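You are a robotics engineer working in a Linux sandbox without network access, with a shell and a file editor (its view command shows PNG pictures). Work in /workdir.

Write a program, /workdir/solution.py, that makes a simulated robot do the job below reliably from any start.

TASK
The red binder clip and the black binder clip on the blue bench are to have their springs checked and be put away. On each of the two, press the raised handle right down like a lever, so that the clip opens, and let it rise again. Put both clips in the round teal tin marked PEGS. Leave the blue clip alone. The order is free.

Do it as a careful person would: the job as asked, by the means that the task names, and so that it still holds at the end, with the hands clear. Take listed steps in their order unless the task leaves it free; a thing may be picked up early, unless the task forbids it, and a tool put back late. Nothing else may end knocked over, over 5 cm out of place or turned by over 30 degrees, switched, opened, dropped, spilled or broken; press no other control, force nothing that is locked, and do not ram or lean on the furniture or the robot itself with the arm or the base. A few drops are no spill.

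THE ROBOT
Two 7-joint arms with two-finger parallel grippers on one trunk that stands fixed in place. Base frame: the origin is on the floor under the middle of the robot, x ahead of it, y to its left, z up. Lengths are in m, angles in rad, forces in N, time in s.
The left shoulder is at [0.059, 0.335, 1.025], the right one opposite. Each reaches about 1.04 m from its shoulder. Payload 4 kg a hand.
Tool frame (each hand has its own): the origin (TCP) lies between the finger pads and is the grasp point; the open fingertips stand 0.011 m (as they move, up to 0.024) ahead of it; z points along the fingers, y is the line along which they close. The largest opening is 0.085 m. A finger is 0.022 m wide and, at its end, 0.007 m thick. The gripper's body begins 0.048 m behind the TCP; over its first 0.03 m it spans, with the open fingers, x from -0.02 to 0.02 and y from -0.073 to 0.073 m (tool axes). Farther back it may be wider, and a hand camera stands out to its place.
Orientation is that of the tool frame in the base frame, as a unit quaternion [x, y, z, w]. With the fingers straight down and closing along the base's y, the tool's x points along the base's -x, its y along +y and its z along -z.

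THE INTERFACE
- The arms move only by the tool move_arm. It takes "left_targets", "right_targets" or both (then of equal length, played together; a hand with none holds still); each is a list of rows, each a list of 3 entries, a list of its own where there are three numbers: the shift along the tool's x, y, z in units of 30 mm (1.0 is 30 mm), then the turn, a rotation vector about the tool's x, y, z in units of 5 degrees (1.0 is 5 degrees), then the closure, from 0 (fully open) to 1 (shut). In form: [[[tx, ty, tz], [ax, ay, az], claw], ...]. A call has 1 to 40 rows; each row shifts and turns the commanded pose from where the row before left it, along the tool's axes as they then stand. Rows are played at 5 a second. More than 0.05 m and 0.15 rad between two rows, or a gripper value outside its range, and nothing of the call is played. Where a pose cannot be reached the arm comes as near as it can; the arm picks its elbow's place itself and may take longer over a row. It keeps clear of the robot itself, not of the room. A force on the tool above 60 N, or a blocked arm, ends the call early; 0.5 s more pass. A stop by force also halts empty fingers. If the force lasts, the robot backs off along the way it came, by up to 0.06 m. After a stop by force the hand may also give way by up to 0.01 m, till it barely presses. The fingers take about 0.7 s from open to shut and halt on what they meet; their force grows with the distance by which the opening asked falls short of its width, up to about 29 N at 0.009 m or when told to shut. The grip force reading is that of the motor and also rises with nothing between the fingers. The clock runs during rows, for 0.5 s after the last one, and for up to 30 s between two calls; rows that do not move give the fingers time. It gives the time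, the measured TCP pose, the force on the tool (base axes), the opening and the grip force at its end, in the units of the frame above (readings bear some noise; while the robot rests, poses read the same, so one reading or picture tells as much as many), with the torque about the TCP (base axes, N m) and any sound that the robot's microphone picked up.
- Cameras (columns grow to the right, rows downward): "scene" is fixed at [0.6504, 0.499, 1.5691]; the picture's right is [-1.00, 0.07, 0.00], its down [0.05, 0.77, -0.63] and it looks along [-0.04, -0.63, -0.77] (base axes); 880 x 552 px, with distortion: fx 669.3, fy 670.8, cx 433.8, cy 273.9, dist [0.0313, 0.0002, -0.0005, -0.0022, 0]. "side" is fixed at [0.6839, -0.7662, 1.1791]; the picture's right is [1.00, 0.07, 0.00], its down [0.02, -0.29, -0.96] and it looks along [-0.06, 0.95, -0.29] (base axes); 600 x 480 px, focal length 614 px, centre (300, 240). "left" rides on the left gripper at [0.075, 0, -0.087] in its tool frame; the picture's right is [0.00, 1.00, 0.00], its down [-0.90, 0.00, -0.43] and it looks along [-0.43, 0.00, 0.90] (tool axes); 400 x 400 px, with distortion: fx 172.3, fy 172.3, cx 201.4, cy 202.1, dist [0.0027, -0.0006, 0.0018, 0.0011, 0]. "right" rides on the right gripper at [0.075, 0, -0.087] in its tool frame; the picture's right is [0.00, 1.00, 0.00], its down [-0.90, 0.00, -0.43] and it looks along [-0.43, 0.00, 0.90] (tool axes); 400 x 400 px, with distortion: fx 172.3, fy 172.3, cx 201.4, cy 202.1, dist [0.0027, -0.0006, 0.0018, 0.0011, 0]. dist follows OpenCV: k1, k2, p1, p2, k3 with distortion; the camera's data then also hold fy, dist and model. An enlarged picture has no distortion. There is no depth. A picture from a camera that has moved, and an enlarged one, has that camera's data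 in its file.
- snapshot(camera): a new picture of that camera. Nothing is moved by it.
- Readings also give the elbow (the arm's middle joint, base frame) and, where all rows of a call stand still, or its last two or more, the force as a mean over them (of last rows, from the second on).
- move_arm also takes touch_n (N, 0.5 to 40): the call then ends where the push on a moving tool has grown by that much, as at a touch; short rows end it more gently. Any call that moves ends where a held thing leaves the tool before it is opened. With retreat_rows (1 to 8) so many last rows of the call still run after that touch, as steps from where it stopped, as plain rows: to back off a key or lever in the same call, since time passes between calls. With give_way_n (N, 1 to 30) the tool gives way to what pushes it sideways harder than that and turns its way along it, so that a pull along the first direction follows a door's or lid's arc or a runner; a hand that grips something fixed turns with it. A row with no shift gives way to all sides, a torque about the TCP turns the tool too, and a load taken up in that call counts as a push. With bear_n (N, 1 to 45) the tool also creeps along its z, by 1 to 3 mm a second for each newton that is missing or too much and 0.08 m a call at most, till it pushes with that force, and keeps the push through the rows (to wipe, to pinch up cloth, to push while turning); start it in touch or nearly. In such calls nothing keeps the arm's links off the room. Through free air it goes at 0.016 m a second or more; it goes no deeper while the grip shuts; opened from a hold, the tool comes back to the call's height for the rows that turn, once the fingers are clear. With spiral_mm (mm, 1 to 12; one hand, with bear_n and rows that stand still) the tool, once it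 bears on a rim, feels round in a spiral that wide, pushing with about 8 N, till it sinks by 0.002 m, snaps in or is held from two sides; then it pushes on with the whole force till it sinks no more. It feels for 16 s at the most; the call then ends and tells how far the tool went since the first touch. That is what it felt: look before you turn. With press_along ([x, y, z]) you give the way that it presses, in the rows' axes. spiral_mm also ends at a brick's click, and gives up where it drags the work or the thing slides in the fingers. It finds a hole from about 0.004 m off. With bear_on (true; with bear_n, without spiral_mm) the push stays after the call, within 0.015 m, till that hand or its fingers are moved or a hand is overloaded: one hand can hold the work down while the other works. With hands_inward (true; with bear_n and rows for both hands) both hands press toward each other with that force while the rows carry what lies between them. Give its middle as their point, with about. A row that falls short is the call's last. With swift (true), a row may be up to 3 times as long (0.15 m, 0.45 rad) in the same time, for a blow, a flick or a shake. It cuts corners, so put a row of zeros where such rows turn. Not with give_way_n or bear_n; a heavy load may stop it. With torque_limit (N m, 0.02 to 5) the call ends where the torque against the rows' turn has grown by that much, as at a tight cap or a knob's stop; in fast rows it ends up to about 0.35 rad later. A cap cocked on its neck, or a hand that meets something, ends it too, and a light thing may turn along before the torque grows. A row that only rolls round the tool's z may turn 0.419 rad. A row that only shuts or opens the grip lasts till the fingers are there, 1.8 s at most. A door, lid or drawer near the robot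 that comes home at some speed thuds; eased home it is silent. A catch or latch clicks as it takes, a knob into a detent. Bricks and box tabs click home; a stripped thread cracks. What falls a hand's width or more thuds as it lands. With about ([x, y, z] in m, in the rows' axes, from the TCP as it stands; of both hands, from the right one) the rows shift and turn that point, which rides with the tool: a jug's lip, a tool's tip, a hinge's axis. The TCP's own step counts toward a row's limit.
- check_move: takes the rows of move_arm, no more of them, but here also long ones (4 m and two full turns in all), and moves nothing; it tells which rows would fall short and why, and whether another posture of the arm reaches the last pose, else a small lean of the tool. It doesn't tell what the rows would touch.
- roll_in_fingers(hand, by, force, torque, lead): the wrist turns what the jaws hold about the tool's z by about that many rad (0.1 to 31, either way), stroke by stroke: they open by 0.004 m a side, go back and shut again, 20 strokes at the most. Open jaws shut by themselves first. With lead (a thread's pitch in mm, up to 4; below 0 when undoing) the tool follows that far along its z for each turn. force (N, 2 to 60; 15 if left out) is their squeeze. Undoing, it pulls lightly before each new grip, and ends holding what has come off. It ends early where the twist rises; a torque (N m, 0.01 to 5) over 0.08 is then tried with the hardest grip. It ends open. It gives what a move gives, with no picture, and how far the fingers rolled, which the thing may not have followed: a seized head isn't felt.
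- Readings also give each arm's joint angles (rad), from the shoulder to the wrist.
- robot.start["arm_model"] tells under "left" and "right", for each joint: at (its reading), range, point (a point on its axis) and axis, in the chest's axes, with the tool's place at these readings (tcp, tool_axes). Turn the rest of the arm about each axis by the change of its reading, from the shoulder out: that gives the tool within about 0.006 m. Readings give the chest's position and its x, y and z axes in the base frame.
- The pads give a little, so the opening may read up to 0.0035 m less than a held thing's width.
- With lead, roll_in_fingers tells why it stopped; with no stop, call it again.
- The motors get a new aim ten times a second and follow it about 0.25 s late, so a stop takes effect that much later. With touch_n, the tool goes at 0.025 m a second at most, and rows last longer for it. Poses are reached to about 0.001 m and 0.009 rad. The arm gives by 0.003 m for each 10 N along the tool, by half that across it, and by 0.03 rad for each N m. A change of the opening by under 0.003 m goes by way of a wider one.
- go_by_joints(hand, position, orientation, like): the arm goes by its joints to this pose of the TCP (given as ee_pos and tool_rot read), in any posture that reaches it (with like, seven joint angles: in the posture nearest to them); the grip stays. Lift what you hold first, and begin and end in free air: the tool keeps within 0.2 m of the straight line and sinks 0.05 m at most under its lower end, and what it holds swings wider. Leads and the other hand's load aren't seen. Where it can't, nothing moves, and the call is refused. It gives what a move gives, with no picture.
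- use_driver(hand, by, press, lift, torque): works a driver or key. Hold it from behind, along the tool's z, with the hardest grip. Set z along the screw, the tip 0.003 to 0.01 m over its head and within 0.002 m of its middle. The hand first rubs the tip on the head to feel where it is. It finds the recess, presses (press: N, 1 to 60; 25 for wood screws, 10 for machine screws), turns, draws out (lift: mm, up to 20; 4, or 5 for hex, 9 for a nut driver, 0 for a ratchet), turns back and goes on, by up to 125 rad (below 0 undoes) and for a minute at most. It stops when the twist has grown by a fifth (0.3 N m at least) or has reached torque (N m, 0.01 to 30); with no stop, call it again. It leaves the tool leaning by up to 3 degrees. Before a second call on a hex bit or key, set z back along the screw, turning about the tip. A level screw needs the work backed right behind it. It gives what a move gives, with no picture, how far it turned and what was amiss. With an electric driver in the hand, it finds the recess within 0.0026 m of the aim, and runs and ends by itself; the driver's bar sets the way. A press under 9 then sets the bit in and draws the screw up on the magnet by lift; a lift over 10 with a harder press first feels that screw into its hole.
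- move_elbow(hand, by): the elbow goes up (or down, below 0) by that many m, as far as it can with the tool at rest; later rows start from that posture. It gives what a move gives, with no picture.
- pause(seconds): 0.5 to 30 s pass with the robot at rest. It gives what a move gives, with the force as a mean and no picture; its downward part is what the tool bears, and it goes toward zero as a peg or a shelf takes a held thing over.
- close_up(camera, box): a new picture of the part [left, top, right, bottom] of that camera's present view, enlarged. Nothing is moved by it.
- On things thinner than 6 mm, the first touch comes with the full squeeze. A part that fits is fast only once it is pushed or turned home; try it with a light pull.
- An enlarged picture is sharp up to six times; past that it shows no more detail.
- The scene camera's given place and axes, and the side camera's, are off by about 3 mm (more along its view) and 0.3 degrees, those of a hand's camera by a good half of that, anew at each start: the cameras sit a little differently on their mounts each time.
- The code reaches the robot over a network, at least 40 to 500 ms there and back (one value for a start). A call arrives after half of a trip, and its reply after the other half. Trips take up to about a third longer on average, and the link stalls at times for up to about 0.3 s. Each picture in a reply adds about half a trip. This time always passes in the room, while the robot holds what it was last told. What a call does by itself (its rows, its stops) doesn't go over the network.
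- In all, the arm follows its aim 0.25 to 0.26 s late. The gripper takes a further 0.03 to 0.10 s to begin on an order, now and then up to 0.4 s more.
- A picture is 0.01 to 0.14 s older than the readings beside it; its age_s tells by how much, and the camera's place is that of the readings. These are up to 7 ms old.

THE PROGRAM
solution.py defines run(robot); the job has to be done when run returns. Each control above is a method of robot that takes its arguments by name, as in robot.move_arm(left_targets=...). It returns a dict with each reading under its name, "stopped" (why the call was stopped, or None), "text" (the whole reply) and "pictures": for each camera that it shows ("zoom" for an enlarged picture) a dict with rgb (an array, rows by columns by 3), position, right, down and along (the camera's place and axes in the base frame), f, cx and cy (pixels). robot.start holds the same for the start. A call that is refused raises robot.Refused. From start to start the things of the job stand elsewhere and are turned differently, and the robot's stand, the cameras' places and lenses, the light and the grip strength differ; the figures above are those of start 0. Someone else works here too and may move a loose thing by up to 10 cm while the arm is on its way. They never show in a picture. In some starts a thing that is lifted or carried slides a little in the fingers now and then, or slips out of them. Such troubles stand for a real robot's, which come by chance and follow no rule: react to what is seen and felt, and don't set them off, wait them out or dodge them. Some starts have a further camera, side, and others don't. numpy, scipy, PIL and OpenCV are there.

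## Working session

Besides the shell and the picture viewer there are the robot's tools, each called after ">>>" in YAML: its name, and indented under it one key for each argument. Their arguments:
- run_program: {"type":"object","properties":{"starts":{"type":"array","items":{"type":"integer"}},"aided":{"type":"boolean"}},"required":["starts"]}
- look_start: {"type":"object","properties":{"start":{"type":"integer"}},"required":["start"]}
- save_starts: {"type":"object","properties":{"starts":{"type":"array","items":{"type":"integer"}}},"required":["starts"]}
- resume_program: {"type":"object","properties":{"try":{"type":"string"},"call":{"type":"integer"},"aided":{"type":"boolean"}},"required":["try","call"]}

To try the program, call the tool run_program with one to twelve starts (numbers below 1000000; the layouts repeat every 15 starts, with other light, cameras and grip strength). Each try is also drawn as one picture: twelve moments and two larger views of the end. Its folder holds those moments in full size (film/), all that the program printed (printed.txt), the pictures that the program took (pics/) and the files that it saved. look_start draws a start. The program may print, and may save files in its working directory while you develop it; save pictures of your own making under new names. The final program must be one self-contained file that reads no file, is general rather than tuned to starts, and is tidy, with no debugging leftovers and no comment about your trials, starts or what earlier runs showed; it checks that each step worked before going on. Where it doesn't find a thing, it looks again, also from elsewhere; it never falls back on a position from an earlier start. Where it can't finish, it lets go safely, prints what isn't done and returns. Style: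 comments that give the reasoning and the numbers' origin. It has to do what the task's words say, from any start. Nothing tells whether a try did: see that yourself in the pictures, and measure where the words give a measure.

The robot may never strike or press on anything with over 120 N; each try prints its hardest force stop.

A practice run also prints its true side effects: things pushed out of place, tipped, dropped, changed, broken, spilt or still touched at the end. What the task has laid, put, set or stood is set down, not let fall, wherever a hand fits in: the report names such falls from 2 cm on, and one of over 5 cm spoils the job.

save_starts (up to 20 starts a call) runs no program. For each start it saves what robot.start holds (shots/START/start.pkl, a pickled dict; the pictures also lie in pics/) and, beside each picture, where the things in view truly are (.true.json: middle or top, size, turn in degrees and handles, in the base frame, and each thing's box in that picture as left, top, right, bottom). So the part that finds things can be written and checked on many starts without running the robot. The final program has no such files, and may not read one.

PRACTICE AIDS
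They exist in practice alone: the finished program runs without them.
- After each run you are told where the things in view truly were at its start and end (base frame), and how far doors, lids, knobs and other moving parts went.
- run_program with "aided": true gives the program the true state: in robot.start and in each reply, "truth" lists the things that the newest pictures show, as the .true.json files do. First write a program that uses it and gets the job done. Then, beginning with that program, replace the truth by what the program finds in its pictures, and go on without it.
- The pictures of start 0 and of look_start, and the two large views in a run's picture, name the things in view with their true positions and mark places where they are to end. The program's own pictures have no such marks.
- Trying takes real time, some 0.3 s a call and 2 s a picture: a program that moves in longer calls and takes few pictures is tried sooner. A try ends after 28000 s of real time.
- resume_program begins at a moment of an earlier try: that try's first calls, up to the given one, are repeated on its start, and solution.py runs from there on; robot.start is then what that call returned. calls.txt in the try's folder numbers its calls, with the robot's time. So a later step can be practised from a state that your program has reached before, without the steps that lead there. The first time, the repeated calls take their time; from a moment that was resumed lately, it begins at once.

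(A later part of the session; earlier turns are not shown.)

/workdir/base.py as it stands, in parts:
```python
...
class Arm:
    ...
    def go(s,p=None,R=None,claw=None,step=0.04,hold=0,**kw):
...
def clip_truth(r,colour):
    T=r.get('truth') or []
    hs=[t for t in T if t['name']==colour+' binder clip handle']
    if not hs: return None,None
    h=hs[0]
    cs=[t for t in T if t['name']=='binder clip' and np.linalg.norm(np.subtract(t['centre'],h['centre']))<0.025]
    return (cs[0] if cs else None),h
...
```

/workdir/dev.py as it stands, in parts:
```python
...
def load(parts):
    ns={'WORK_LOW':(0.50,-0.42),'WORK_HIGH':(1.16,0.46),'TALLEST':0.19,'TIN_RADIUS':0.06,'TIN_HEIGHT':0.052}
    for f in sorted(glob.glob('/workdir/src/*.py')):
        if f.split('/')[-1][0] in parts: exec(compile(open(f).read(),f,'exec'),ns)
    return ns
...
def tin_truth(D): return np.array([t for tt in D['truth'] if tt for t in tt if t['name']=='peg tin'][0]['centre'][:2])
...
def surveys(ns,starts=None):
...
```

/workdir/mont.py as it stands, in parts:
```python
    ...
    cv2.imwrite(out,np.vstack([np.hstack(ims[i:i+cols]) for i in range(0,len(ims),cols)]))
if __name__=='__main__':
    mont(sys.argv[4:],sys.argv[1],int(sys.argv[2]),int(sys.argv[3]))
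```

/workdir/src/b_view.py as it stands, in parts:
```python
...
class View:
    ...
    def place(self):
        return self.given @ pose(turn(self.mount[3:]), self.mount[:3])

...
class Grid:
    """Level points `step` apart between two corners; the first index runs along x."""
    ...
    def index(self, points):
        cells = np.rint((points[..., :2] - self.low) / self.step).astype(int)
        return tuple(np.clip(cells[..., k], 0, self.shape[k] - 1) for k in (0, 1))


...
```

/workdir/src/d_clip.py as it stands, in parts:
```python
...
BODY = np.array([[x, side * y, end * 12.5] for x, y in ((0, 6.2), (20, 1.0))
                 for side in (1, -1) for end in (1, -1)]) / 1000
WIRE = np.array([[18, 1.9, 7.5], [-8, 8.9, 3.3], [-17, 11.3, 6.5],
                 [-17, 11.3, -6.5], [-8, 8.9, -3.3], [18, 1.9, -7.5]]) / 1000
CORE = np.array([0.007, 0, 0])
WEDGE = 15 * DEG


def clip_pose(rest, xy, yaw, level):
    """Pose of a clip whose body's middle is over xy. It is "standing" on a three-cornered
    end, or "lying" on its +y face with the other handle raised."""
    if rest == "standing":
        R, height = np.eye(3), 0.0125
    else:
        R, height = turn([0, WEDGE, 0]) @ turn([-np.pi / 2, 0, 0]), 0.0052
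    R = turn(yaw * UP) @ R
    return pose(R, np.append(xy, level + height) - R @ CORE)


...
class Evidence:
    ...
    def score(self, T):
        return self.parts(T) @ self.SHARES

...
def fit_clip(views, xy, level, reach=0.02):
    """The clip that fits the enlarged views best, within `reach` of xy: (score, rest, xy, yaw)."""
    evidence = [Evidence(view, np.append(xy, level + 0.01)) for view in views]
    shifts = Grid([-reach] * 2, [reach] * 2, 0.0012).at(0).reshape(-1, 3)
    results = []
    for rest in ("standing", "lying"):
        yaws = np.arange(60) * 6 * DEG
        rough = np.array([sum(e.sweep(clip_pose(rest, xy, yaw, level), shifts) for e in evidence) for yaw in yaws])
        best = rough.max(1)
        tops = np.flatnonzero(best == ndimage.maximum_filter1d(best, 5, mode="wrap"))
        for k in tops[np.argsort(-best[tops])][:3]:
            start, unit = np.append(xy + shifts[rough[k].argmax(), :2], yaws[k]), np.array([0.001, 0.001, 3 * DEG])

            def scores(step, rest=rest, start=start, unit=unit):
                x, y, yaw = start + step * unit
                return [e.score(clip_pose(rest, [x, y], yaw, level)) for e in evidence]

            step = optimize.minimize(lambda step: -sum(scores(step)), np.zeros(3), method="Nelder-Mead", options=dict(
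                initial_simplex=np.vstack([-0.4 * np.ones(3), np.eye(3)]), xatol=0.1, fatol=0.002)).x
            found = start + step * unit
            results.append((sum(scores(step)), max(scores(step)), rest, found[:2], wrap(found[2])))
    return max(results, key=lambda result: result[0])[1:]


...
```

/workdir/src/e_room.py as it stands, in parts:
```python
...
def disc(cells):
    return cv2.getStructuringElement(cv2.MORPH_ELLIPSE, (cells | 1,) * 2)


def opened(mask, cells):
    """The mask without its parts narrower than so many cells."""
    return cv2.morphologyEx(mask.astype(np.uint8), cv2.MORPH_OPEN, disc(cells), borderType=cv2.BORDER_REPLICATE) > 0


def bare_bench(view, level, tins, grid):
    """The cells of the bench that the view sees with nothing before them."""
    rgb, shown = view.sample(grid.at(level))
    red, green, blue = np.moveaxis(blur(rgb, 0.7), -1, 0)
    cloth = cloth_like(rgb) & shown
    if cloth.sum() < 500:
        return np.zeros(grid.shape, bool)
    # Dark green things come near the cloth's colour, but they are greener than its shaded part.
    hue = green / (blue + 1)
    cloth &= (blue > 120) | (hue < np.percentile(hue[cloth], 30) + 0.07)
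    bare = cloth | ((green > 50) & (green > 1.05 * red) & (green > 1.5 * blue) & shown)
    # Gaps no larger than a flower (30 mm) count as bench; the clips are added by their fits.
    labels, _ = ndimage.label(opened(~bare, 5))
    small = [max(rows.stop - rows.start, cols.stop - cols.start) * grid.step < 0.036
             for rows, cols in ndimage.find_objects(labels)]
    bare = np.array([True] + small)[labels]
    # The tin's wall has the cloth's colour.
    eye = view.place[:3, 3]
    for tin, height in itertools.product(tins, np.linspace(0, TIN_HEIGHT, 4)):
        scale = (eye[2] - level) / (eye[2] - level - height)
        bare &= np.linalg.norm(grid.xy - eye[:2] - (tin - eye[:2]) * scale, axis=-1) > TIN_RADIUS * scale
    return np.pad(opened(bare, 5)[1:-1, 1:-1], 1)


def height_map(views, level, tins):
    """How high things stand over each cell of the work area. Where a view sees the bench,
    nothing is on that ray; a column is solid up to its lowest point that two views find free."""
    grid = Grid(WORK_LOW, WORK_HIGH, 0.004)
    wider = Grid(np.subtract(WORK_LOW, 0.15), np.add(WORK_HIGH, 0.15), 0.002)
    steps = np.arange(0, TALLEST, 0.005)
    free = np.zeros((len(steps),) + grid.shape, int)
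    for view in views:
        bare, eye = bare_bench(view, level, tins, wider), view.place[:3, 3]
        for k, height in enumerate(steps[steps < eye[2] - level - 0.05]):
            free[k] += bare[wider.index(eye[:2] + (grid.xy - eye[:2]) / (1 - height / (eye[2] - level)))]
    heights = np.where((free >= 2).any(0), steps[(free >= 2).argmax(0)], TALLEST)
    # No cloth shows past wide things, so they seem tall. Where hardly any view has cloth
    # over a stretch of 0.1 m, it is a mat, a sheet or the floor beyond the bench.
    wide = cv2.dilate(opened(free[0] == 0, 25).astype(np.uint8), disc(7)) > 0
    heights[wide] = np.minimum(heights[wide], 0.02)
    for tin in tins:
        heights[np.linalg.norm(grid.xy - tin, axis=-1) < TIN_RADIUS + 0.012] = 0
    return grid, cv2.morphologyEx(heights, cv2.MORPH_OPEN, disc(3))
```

View /workdir/pics/m1.png

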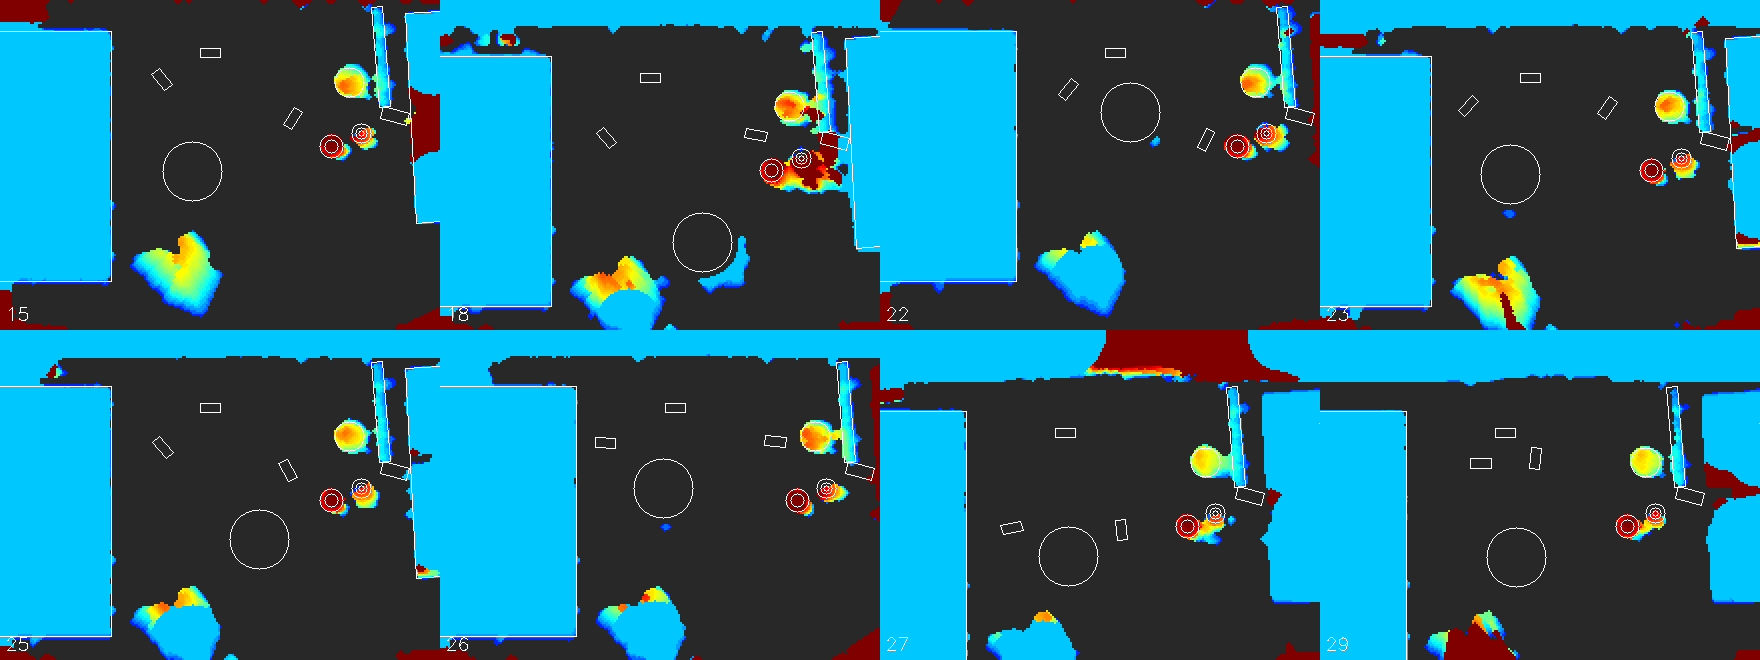

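```bash
cd /workdir; python3 - <<'EOF'
s=open('src/e_room.py').read()
s=s.replace('''    # Dark green things come near the cloth's colour, but they are greener than its shaded part.
    hue = green / (blue + 1)
    cloth &= (blue > 120) | (hue < np.percentile(hue[cloth], 30) + 0.07)
''','''    # Dark green things come near the cloth's colour, but are greener or darker than its shaded part.
    hue = green / (blue + 1)
    cloth &= (blue > 120) | ((hue < np.percentile(hue[cloth], 30) + 0.07) & (blue > 0.6 * np.percentile(blue[cloth], 20)))
''')
s=s.replace('''    wide = cv2.dilate(opened(free[0] == 0, 25).astype(np.uint8), disc(7)) > 0
''','''    wide = cv2.dilate(opened(free[0] == 0, 25).astype(np.uint8), disc(7)) > 0
    wide[:np.argmax((heights == 0).mean(1) > 0.3) + 3] = True
''').replace("over a stretch of 0.1 m, it is a mat, a sheet or the floor beyond the bench.","over a stretch of 0.1 m, it is a mat or a sheet; before the first cloth it is the floor.")
s+='''

def fingertip(opening):
    """How far the fingertips stand ahead of the TCP: 24 mm shut, 23 half open, 11 open."""
    return 0.024 - 0.013 * (opening / WIDEST) ** 3.5


@functools.lru_cache
def hand_balls(opening):
    """The gripper, its camera and the wrist as balls (x, y, z, radius in the tool frame),
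    measured in mm from side views of the hand."""
    w, tip = 500 * opening, 1000 * fingertip(opening)

    def block(xs, ys, zs, radius):
        return [(x, y, z, radius) for x in xs for y in ys for z in zs]

    def link(xs, start, end, radius):
        return [(x, y, z, radius) for x in xs for y, z in np.linspace(start, end, 6)]

    elbow = (54 + 0.3 * w, -66 - 0.4 * min(w, 25))
    finger = (block((-7.5, 0, 7.5), [w + 3.5], np.linspace(-14, tip - 3.5, 6), 3.5)
              + block((-4.5, 4.5), [w + 10.5], np.linspace(-14, tip - 8.5, 5), 3.5)
              + link((-14, 14), (w + 7, -24), (13, -70), 6)
              + link((-7, 7), (w + 25, -25), elbow, 7)
              + block((-7, 7), [w + 15], [-19], 7) + block((-6, 6), [48], [-82], 9))
    rest = (block((-10, 10), (-32, -11, 11, 32), (-60, -76, -92), 11)
            + [(26 * np.cos(a), 26 * np.sin(a), -112, 13) for a in np.arange(10) * np.pi / 5]
            + block([0], [0], range(-135, -230, -20), 39) + block([0], [0], range(-240, -330, -25), 48)
            + block([-41], (-9, 9), (-91, -109), 13)
            + [(83, 0, -99, 21), (58, 0, -118, 14)] + block((48, 68), (-32, -11, 11, 32), [-150], 15))
    return np.vstack([finger, np.multiply(finger, [1, -1, 1, 1]), rest]) / 1000


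def clip_balls(T):
    """The corners of a clip at T, as balls."""
    return np.column_stack([apply(T, np.vstack([BODY, WIRE, WIRE * [1, -1, 1]])), np.zeros(20)])


def lowest(poses, balls):
    return (poses[..., 2, :3] @ balls[:, :3].T - balls[:, 3]).min(-1) + poses[..., 2, 3]


class Room:
    """What stands on the bench: the tin and the clips by their shapes, the rest by its height."""

    def __init__(self, views, level, tin, clips):
        self.level, self.tin, self.clips = level, tin, clips
        self.grid, self.heights = height_map(views, level, [tin])
        self.forget_clips()

    def forget_clips(self):
        """Takes the low bumps that the known clips and their shadows leave out of the heights."""
        for clip in self.clips.values():
            self.heights[(np.linalg.norm(self.grid.xy - clip.xy, axis=-1) < 0.028) & (self.heights < 0.06)] = 0
        solid = np.arange(0.002, TALLEST + 0.08, self.grid.step) < self.heights[..., None]
        self.distance = ((ndimage.distance_transform_edt(~solid) - 0.5) * self.grid.step).astype(np.float32)

    def gaps(self, points, but=None):
        """Distance from points to the nearest thing, the bench and the clip `but` aside."""
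        up = points[..., 2] - self.level
        layer = np.clip((up / self.grid.step).astype(int), 0, self.distance.shape[2] - 1)
        gap = self.distance[self.grid.index(points) + (layer,)]
        # Nothing is known of what stands to the sides of the work area.
        gap = np.minimum(gap, np.minimum(points[..., 1] - WORK_LOW[1], WORK_HIGH[1] - points[..., 1]))
        from_wall = np.linalg.norm(points[..., :2] - self.tin, axis=-1) - TIN_RADIUS + 0.001
        gap = np.minimum(gap, np.hypot(from_wall, np.maximum(up - TIN_HEIGHT, 0)) - 0.001)
        for colour, clip in self.clips.items():
            if colour != but:
                for x in (0.006, -0.012):
                    middle = apply(clip_pose(*clip, self.level), np.array([x, 0, 0]))
                    gap = np.minimum(gap, np.linalg.norm(points - middle, axis=-1) - 0.017)
        return gap

    def clearance(self, poses, balls, but=None):
        """The least gap of the balls, for each tool pose."""
        points = balls[:, :3] @ np.swapaxes(poses[..., :3, :3], -1, -2) + poses[..., None, :3, 3]
        return (self.gaps(points, but) - balls[:, 3]).min(-1)

    def in_sight(self, eye, spot, but=None):
        line = spot + (eye - spot) * np.linspace(0.1, 1, 60)[:, None]
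        return self.gaps(line, but).min() > 0.012
'''
open('src/e_room.py','w').write(s)

open('src/a_geom.py','w').write('''"""Checks the springs of the red and the black binder clip and puts both in the tin.

A clip that stands on its end has no raised handle to press down, so it is first laid on
its face on a free spot. Shut fingertips then press the handle until it sinks no further
and let it rise. Last the clip is taken by its body and set down in the tin.
"""
import collections
import functools
import itertools

import cv2
import numpy as np
from scipy import ndimage, optimize
from scipy.spatial.transform import Rotation

DEG = np.pi / 180
UP = np.array([0.0, 0.0, 1.0])

# The robot, from its description and its arm model.
SHOULDER = {"left": np.array([0.059, 0.335, 1.025]), "right": np.array([0.059, -0.335, 1.025])}
WRIST = 0.3095            # from the TCP back to the wrist's middle
STRETCH = 0.725           # from shoulder to wrist, 0.01 m short of the straight arm
WIDEST = 0.085
CAMERA = np.array([0.075, 0, -0.087])

# The part of the bench that the arms reach, and things on it as measured in pictures.
WORK_LOW, WORK_HIGH = (0.48, -0.42), (1.16, 0.45)
BENCH_GUESS = 0.76        # only to start from; the height is measured
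TALLEST = 0.19            # the bottles are up to 0.17 m high
TIN_RADIUS, TIN_HEIGHT, TIN_FLOOR = 0.06, 0.052, 0.002


# --------------------------------------------------------------------- poses
# A pose is a 4 x 4 matrix. Lengths are in m unless a table says mm.

def turn(vector):
    return Rotation.from_rotvec(vector).as_matrix()


def turn_vector(matrix):
    return Rotation.from_matrix(matrix).as_rotvec()


def pose(rotation, position):
    T = np.zeros(np.broadcast_shapes(np.shape(rotation)[:-2], np.shape(position)[:-1]) + (4, 4))
    T[..., :3, :3], T[..., :3, 3], T[..., 3, 3] = rotation, position, 1
    return T


def shifted(T, by):
    return pose(T[..., :3, :3], T[..., :3, 3] + by)


def backed(T, by):
    """Drawn back along the fingers."""
    return shifted(T, -by * T[..., :3, 2])


def apply(T, points):
    return points @ T[:3, :3].T + T[:3, 3]


def apart(A, B):
    """Distance and angle between two poses."""
    return np.linalg.norm(A[:3, 3] - B[:3, 3]), np.linalg.norm(turn_vector(A[:3, :3].T @ B[:3, :3]))


def wrap(angle):
    return (angle + np.pi) % (2 * np.pi) - np.pi


def heading(angle):
    return np.stack([np.cos(angle), np.sin(angle)], -1)


def tool_rotation(twist, lean):
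    """Fingers down with the camera toward `twist`, then leant so that they point
    toward the level vector `lean` by its length in rad."""
    return turn([lean[1], -lean[0], 0]) @ turn(twist * UP) @ np.diag([1.0, -1.0, -1.0])


def twist_and_lean(T):
    level = np.hypot(T[..., 0, 2], T[..., 1, 2])
    lean = T[..., :2, 2] * (np.arctan2(level, -T[..., 2, 2]) / np.maximum(level, 1e-9))[..., None]
    return np.arctan2(T[..., 1, 0] + T[..., 0, 1], T[..., 0, 0] - T[..., 1, 1]), lean


def bearing(side, point):
    return np.arctan2(point[..., 1] - SHOULDER[side][1], point[..., 0] - SHOULDER[side][0])
''')
s=open('src/d_clip.py').read()
s=s.replace("WEDGE = 15 * DEG\n","WEDGE = 15 * DEG\n\nClip = collections.namedtuple(\"Clip\", \"rest xy yaw\")\n")
s=s.replace("within `reach` of xy: (score, rest, xy, yaw).","within `reach` of xy, after its score.")
s=s.replace("max(scores(step)), rest, found[:2], wrap(found[2])))","max(scores(step)), Clip(rest, found[:2], wrap(found[2]))))")
open('src/d_clip.py','w').write(s)
EOF
cat > src/f_plan.py <<'EOF'


# ------------------------------------------------------------------ planning

HOVER = 0.07              # from this far back the clip lies on the hand camera's axis
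STRADDLE, LET_GO = 0.042, 0.034       # openings, for a clip 25 to 26 mm wide
LEAST_GAP = 0.003
PRESS_TILTS = (4, 9, 14)

Option = collections.namedtuple("Option", "cost side pose")


def strain(side, poses, stretch=STRETCH):
    """A small cost for poses that the arm reaches, and infinity for the others."""
    wrist = backed(poses, WRIST)[..., :3, 3]
    twist, lean = twist_and_lean(poses)
    outward = bearing(side, wrist)
    # The last joint turns 175 degrees each way from outward; the wrist bends 117 degrees inward.
    twisted = np.abs(wrap(twist - outward))
    fits = ((np.linalg.norm(wrist - SHOULDER[side], axis=-1) < stretch) & (twisted < 145 * DEG)
            & (np.sum(lean * heading(outward), -1) > -18 * DEG))
    return np.where(fits, 0.2 * twisted, np.inf)


def crowding(gap, wanted=0.02):
    return np.where(gap >= LEAST_GAP, 4 * np.square(np.maximum(1 - gap / wanted, 0)), np.inf)


def ranked(room, poses, costs, balls, but, sides=SHOULDER, stretch=STRETCH):
    """The poses that an arm reaches with a free way in along the fingers, best first."""
    options = []
    for side in sides:
        total = costs + strain(side, poses, stretch)
        keep = np.flatnonzero(np.isfinite(total))
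        if len(keep):
            way = np.array([backed(poses[keep], by) for by in (0, HOVER / 3, 2 * HOVER / 3, HOVER)])
            total = total[keep] + crowding(room.clearance(way, balls, but).min(0))
            options += [Option(cost, side, T) for cost, T in zip(total, poses[keep]) if np.isfinite(cost)]
    return sorted(options, key=lambda option: option.cost)


@functools.lru_cache
def grips(rest):
    """Ways to hold a clip that rests at the origin and points along x: tool poses, their
    costs, and the clip's pose in the hand."""
    T = clip_pose(rest, (0, 0), 0, 0)
    if rest == "standing":
        # By the handles' ends, its widest place. Fingertips 8 mm up can later roll it near the bench.
        spot, height, rolls = apply(T, np.array([-0.016, 0, 0])), 0.008, (0, -8, 8, -16, 16)
    else:
        # By the body's two ends, as low as the fingertips safely go.
        spot, height, rolls = apply(T, CORE), 0.0025, (0,)
    poses, costs = [], []
    for flip, pitch, roll in itertools.product((0, np.pi), range(-40, 41, 10), rolls):
        R = turn([roll * DEG, 0, 0]) @ tool_rotation(flip, [pitch * DEG, 0])
        G = backed(pose(R, spot), fingertip(0.025) - 0.004)
        # Rolled, the lower open finger hangs deeper; it may come within 3 mm of the bench.
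        above = min(lowest(G, hand_balls(0.025)) - height + 0.006 * abs(np.sin(roll * DEG)) * 3,
                    lowest(G, hand_balls(STRADDLE)) - 0.003)
        poses.append(backed(G, above / R[2, 2]))
        costs.append((pitch / 25) ** 2 + abs(roll) / 5)
    return np.array(poses), np.array(costs)


def placed(clip, level):
    """From a clip that rests at the origin and points along x to this one."""
    return pose(turn(clip.yaw * UP), np.append(clip.xy, level))


def grip_options(room, colour, clip, sides=SHOULDER, stretch=STRETCH):
    poses, costs = grips(clip.rest)
    return ranked(room, placed(clip, room.level) @ poses, costs, hand_balls(STRADDLE), colour, sides, stretch)


def in_hand(grip, clip, level):
    """The clip's pose in the tool frame; the pads square it up as they shut."""
    held = np.linalg.inv(grip) @ clip_pose(*clip, level)
    across = held[:3, 1 if clip.rest == "standing" else 2]
    held[:3, :3] = turn(np.cross(across, [0, np.sign(across[1]), 0])) @ held[:3, :3]
    return held


@functools.lru_cache
def presses():
    """Shut fingertips on the raised handle's end, for a clip that lies at the origin. Their
    end face slopes down to the tail, so that it stays on the lever's end all the way."""
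    end = apply(clip_pose("lying", (0, 0), 0, 0), np.array([-0.017, -0.0118, 0]))
    ways = list(itertools.product((-np.pi / 2, np.pi / 2), PRESS_TILTS))
    return (np.array([backed(pose(tool_rotation(twist, [tilt * DEG, 0]), end), fingertip(0)) for twist, tilt in ways]),
            np.array([(tilt - 4) / 3 for _, tilt in ways]))


def press_options(room, colour, clip, stretch=STRETCH):
    poses, costs = presses()
    return ranked(room, placed(clip, room.level) @ poses, costs, hand_balls(0.0), colour, stretch=stretch)


def release(held, rest):
    """Tool pose that lets a held clip come to lie at the origin, pointing along x."""
    if rest == "lying":
        return clip_pose("lying", (0, 0), 0, 0.0005) @ np.linalg.inv(held)
    # A standing clip tips over at 26 degrees. Rolled by 40, mouth down, with the lower finger
    # just off the bench, it settles on its face about 11 mm to that side.
    T = pose(turn([0, 12 * DEG, 0]) @ turn([-40 * DEG, 0, 0]), [-CORE[0], -0.003, 0]) @ np.linalg.inv(held)
    return shifted(T, (0.0025 - lowest(T, np.vstack([hand_balls(LET_GO), clip_balls(held)]))) * UP)


def way_out(T, yaw, rest):
    """After a release: a standing clip's handle rests on the lower finger till that is drawn off the tail."""
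    if rest == "lying":
        return [backed(T, HOVER)]
    off = shifted(T, np.append(-0.03 * heading(yaw), 0.004))
    return [off, shifted(off, 0.05 * UP)]


def plan_laying(room, colour, clip, carriers):
    """A grip, and a free spot to lay the clip where it can be pressed and then picked up
    by an arm that reaches the tin: (grip option, release pose, clip as it will lie)."""
    best_grips = {}
    for grip in grip_options(room, colour, clip):
        held = in_hand(grip.pose, clip, room.level)
        best_grips.setdefault((grip.side, *np.round(held[:3, 0], 1)), (grip, held, release(held, clip.rest)))
    choices = list(best_grips.values())[:8]
    spots = Grid(WORK_LOW, WORK_HIGH, 0.015).at(room.level + 0.002).reshape(-1, 3)
    gaps = np.minimum(room.gaps(spots, colour), np.linalg.norm(spots[:, :2] - room.tin, axis=1) - TIN_RADIUS)
    stretch = np.min([np.linalg.norm((spots - shoulder)[:, :2], axis=1) for shoulder in SHOULDER.values()], 0)
    costs = 8 * np.linalg.norm(spots[:, :2] - clip.xy, axis=1) + 40 * np.maximum(0.08 - gaps, 0)
    costs += 20 * np.maximum(stretch - 0.7, 0)
    good = np.flatnonzero((gaps > 0.04) & (stretch < 0.79))
    best = (np.inf, None)
    for k in good[np.argsort(costs[good])]:
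        for yaw in np.arange(12) * 30 * DEG:
            if costs[k] + (choices[0][0].cost if choices else np.inf) + 0.8 > best[0]:
                return best[1]
            lying, cost = Clip("lying", spots[k, :2], yaw), costs[k]
            # It lands some mm off, so these two keep 0.012 m of reach in hand.
            options = press_options(room, colour, lying, STRETCH - 0.012)
            options = options[:1] and options[:1] + grip_options(room, colour, lying, carriers, STRETCH - 0.012)[:1]
            if len(options) < 2:
                continue
            cost += options[0].cost + options[1].cost
            for grip, held, T in choices:
                T = placed(lying, room.level) @ T
                way = np.array([shifted(T, 0.03 * UP), T] + way_out(T, yaw, clip.rest))
                total = cost + grip.cost + strain(grip.side, way).max()
                if total < best[0]:
                    balls = np.vstack([hand_balls(LET_GO), clip_balls(held)])
                    total += crowding(room.clearance(way, balls, colour).min(), 0.03)
                    best = min(best, (total, (grip, T, lying)), key=lambda choice: choice[0])
    return best[1]


def tin_options(room, colour, side, held, taken=()):
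    """Release poses in the tin, best first: the clip as low as the hand gets it, and beside
    those that were set down at the offsets `taken`. A far tin needs a leaning hand, which
    the rim keeps from the floor."""
    balls = np.vstack([hand_balls(LET_GO), clip_balls(held)])
    core, outward = apply(held, CORE), bearing(side, room.tin)
    offsets = Grid((-0.04, -0.04), (0.041, 0.041), 0.008).xy.reshape(-1, 2) @ turn(outward * UP)[:2, :2].T
    offsets = offsets[np.linalg.norm(offsets, axis=1) < 0.041]
    beside = sum(np.maximum(1 - np.linalg.norm(offsets - other, axis=1) / 0.04, 0) for other in taken)
    options = []
    for twist, tilt in itertools.product((0, -50, 50, 180), range(0, 55, 3)):
        R = tool_rotation(outward + twist * DEG, tilt * DEG * heading(outward))
        poses = pose(R, np.column_stack([room.tin + offsets, np.zeros(len(offsets))]) - R @ core)
        poses = shifted(poses, (room.level + TIN_FLOOR - lowest(poses, balls))[:, None] * UP)
        fall = poses[0, 2, 3] + R[2] @ core - room.level - TIN_FLOOR - 0.005
        costs = 3 * beside + 10 * np.linalg.norm(offsets, axis=1) + tilt / 40
        for lift in np.arange(0, 0.045 - fall, 0.004):
            if not options or options[0].cost > 150 * (fall + lift):
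                found = ranked(room, shifted(poses, lift * UP), costs + 150 * (fall + lift), balls, colour,
                               [side], STRETCH + 0.006)
                options = sorted(options + found[:3], key=lambda option: option.cost)[:6]
    return options


def path(side, A, B, step=0.035, turn_step=0.12):
    """Poses from A (left out) to B. The wrist turns the way round that its last joint allows,
    and what lies beyond the arm's reach on the way is drawn in."""
    ends = []
    for T in (A, B):
        twist, lean = twist_and_lean(T)
        outward = bearing(side, backed(T, WRIST)[:3, 3])
        ends.append(np.concatenate([T[:3, 3], [outward + wrap(twist - outward)], lean]))
    change = ends[1] - ends[0]
    count = max(np.linalg.norm(change[:3]) / step, (abs(change[3]) + np.linalg.norm(change[4:])) / turn_step, 1)
    values = np.linspace(ends[0], ends[1], int(np.ceil(count)) + 1)[1:]
    return np.array([drawn_in(side, pose(tool_rotation(v[3], v[4:]), v[:3]), STRETCH + 0.007) for v in values])


def drawn_in(side, T, stretch):
    arm = backed(T, WRIST)[:3, 3] - SHOULDER[side]
    level = np.hypot(arm[0], arm[1])
    return shifted(T, np.append(arm[:2], 0) * min(np.sqrt(max(stretch ** 2 - arm[2] ** 2, 0)) / level - 1, 0))


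def route(room, side, A, B, balls):
    """Corners of the lowest way from A to B that keeps clear of everything, or None."""
    ends = room.clearance(np.array([A, B]), balls).min()
    floor = min(lowest(np.array([A, B]), balls).min() - 0.004, room.level + 0.02)
    for wanted in (0.025, 0.012, LEAST_GAP):
        for rise, along in itertools.product(np.arange(0, 0.28, 0.03), (0, 1)):
            corners = []
            for T in (A, B):
                more = max(min(A[2, 3], B[2, 3]) + rise - T[2, 3], 0)
                raised = backed(T, more / max(-T[2, 2], 0.5)) if along else shifted(T, more * UP)
                corners.append(drawn_in(side, raised, STRETCH) if more else T)
            corners = [A] + corners + [B]
            way = np.vstack([path(side, a, b, 0.008, 0.06) for a, b in zip(corners, corners[1:])])
            # Near its ends a way can be no freer than they are.
            from_ends = np.min([np.linalg.norm(way[:, :3, 3] - T[:3, 3], axis=1) for T in (A, B)], 0)
            if (lowest(way, balls).min() > floor
                    and np.all(room.clearance(way, balls) > np.minimum(wanted, ends - 0.003 + 0.15 * from_ends))):
                return corners[1:]
    return None


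def viewpoints(room, spot, level):
    """Poses above everything from which a hand camera sees the spot, nearest arm first."""
    spot, options = np.append(spot, level + 0.01), []
    for side, twist, tilt in itertools.product(SHOULDER, (0, -60, 60), (10, 25, 40, 55)):
        outward = bearing(side, spot)
        R = tool_rotation(outward + twist * DEG, tilt * DEG * heading(outward))
        sight = R @ [-np.sin(14 * DEG), 0, np.cos(14 * DEG)]       # clear of the fingertips in the picture
        T = pose(R, spot - R @ CAMERA)
        T = shifted(T, sight * (level + TALLEST + 0.04 - lowest(T, hand_balls(WIDEST))) / sight[2])
        cost = strain(side, T, STRETCH - 0.01) + tilt / 40 + 3 * np.linalg.norm(spot - SHOULDER[side])
        if np.isfinite(cost) and abs(T[1, 3]) < 0.33:
            hidden = room is not None and not room.in_sight(apply(T, CAMERA), spot)
            options.append(Option(cost + 5 * hidden, side, T))
    return sorted(options, key=lambda option: option.cost)
EOF
sed -i "s/^    ns={.*/    ns={}/" dev.py
cat > t_plan.py <<'EOF'
from dev import *
ns=load('abcdef'); globals().update(ns)
def truth_clips(D):
    out={}
    for tt in D['truth']:
        for col in ('red','black','blue'):
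            hs=[t for t in tt or [] if t['name']==col+' binder clip handle']
            for h in hs:
                for b in tt:
                    if b['name']=='binder clip' and np.linalg.norm(np.subtract(b['centre'],h['centre']))<0.025:
                        yaw=b['yaw']*DEG; out[col]=Clip('standing',np.array(b['centre'][:2])+(turn(yaw*UP)@[0.0062,-0.0042,0])[:2],yaw)
    return out
def desc(side,T):
    tw,le=twist_and_lean(T); return f"{side[0]} {np.round(T[:3,3],3)} tw{tw/DEG:.0f} lean{np.round(le/DEG)}"
if __name__=='__main__':
  for s,D,z,mounts,views in surveys(ns,[int(a) for a in sys.argv[1:]]):
    t=time.time(); room=Room(views,z,tin_truth(D),truth_clips(D)); print('==',s,'room %.1f'%(time.time()-t))
    lying=Clip('lying',np.zeros(2),0); held=in_hand(placed(lying,z)@grips('lying')[0][4],lying,z)
    t=time.time(); opts={side:tin_options(room,'red',side,held) for side in SHOULDER}
    for side,o in opts.items():
        if o: print('  tin %.1f'%o[0].cost,desc(side,o[0].pose),'core h %.0f'%((apply(o[0].pose@held,CORE)[2]-z)*1000),'gap %.0f'%(1000*room.clearance(o[0].pose,hand_balls(LET_GO))),'%.1fs'%(time.time()-t))
    best=min(o[0].cost for o in opts.values() if o); carriers=[k for k,o in opts.items() if o and o[0].cost<best+1]
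    for col in ('red','black'):
        t=time.time(); p=plan_laying(room,col,room.clips[col],carriers)
        if p is None: print('  ',col,'NO PLAN',len(grip_options(room,col,room.clips[col]))); continue
        g,T,l=p; print('  ',col,'%.1f'%g.cost,desc(g.side,g.pose),'gap %.0f'%(1000*room.clearance(g.pose,hand_balls(STRADDLE),col)),'->',desc(g.side,T),np.round(l.xy,3),round(l.yaw/DEG),'press',desc(*press_options(room,col,l)[0][1:]),'%.1fs'%(time.time()-t))
EOF
python3 t_plan.py
```

```text
== 15 room 3.5
  tin 4.0 l [ 0.853 -0.043  0.799] tw-25 lean[ 27. -13.] core h 19 gap 9 5.1s
  tin 3.4 r [ 0.855 -0.032  0.797] tw21 lean[22.  9.] core h 17 gap 9 5.1s
   red 2.1 l [0.75  0.157 0.793] tw-31 lean[4. 7.] gap 14 -> l [0.711 0.145 0.797] tw-86 lean[ 40. -10.] [0.72  0.165] 90 press l [0.72  0.143 0.808] tw0 lean[0. 4.] 0.1s
   black 0.1 r [ 0.667 -0.084  0.793] tw39 lean[0. 0.] gap 48 -> r [ 0.636 -0.125  0.797] tw-86 lean[ 40. -10.] [ 0.645 -0.105] 90 press r [ 0.645 -0.127  0.808] tw0 lean[0. 4.] 0.1s
== 18 room 4.2
  tin 6.9 l [0.99  0.101 0.806] tw-14 lean[ 47. -12.] core h 33 gap 7 2.8s
  tin 10.8 r [0.945 0.085 0.821] tw25 lean[49. 23.] core h 50 gap 5 2.8s
   red 1.8 l [0.766 0.22  0.792] tw78 lean[ 4. 20.] gap 11 -> l [0.71  0.138 0.794] tw-93 lean[ 40. -32.] [0.72 0.15] 90 press l [0.72  0.128 0.806] tw0 lean[0. 4.] 0.1s
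   black 0.2 r [ 0.781 -0.077  0.792] tw42 lean[7. 7.] gap 81 -> r [ 0.689 -0.109  0.795] tw-59 lean[45.  2.] [ 0.69 -0.09] 120 press r [ 0.701 -0.109  0.806] tw30 lean[-2.  3.] 0.3s
== 22 room 3.9
  tin 1.3 l [0.723 0.079 0.79 ] tw-21 lean[0. 0.] core h 7 gap 8 2.8s
  tin 2.4 r [0.726 0.081 0.795] tw32 lean[10.  6.] core h 12 gap 9 2.8s
   red NO PLAN 0
   black 0.2 r [ 0.661 -0.038  0.794] tw-38 lean[0. 0.] gap 19 -> r [ 0.651 -0.065  0.798] tw94 lean[ 40. -10.] [ 0.66  -0.045] 90 press r [ 0.66  -0.067  0.809] tw0 lean[0. 4.] 0.2s
== 23 room 3.5
  tin 4.3 l [ 0.866 -0.051  0.798] tw-26 lean[ 30. -14.] core h 20 gap 9 5.1s
  tin 3.6 r [ 0.855 -0.039  0.797] tw20 lean[22.  8.] core h 17 gap 9 5.1s
   red 0.1 l [0.698 0.159 0.792] tw-35 lean[0. 0.] gap 34 -> l [0.711 0.13  0.796] tw94 lean[ 40. -10.] [0.72 0.15] 90 press l [0.72  0.128 0.807] tw0 lean[0. 4.] 0.0s
   black 0.4 r [ 0.725 -0.133  0.792] tw137 lean[0. 0.] gap 36 -> r [ 0.687 -0.117  0.796] tw64 lean[ 30. -29.] [ 0.705 -0.105] 60 press r [ 0.694 -0.124  0.807] tw-30 lean[2. 3.] 0.0s
== 25 room 4.4
  tin 4.7 l [0.935 0.091 0.802] tw-16 lean[ 35. -10.] core h 21 gap 9 5.0s
  tin 7.4 r [0.923 0.099 0.814] tw27 lean[46. 23.] core h 37 gap 9 5.0s
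   red 0.6 l [0.789 0.164 0.796] tw-151 lean[9. 5.] gap 30 -> l [0.71  0.119 0.799] tw91 lean[ 40. -21.] [0.72  0.135] 90 press l [0.72  0.113 0.81 ] tw0 lean[0. 4.] 0.3s
   black 0.1 r [ 0.723 -0.11   0.795] tw41 lean[0. 0.] gap 57 -> r [ 0.692 -0.112  0.799] tw124 lean[40. 11.] [ 0.69 -0.09] 120 press r [ 0.701 -0.109  0.81 ] tw30 lean[-2.  3.] 0.5s
== 26 room 4.2
  tin 3.2 l [0.816 0.023 0.795] tw-22 lean[17. -7.] core h 15 gap 8 4.7s
  tin 3.4 r [0.829 0.031 0.796] tw25 lean[22. 10.] core h 17 gap 9 4.7s
   red 0.9 l [0.718 0.259 0.793] tw-96 lean[ 2. 20.] gap 19 -> l [0.717 0.194 0.795] tw117 lean[50. -8.] [0.72 0.21] 120 press l [0.731 0.191 0.807] tw30 lean[-2.  3.] 0.1s
   black 0.4 r [ 0.727 -0.112  0.793] tw87 lean[ 1. 10.] gap 26 -> r [ 0.665 -0.063  0.796] tw38 lean[ 20. -34.] [ 0.69 -0.06] 30 press r [ 0.671 -0.071  0.807] tw-60 lean[3. 2.] 0.0s
== 27 room 3.5
  tin 7.8 l [ 0.951 -0.045  0.817] tw-23 lean[ 47. -20.] core h 45 gap 12 3.9s
  tin 6.4 r [ 0.96  -0.042  0.806] tw18 lean[43. 14.] core h 32 gap 9 3.9s
   red 2.7 l [0.898 0.065 0.791] tw6 lean[40.  4.] gap 20 -> l [0.68  0.077 0.792] tw-131 lean[  4. -64.] [0.69  0.075] 60 press l [0.679 0.056 0.806] tw-30 lean[2. 3.] 0.6s
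   black NO PLAN 0
== 29 room 3.2
  tin 7.6 l [ 0.947 -0.026  0.818] tw-22 lean[ 44. -18.] core h 45 gap 11 3.7s
  tin 6.9 r [ 0.962 -0.026  0.806] tw19 lean[45. 16.] core h 33 gap 7 3.7s
   red 0.8 l [0.734 0.007 0.792] tw-5 lean[10. -1.] gap 13 -> l [0.682 0.07  0.795] tw8 lean[  1. -39.] [0.705 0.06 ] 0 press l [0.683 0.06  0.806] tw-90 lean[4. 0.] 0.0s
   black 1.0 r [ 0.761 -0.091  0.793] tw-89 lean[-0. 20.] gap 20 -> r [ 0.72  -0.155  0.794] tw57 lean[ 18. -47.] [ 0.735 -0.15 ] 60 press r [ 0.724 -0.169  0.806] tw-30 lean[2. 3.] 0.0s
```

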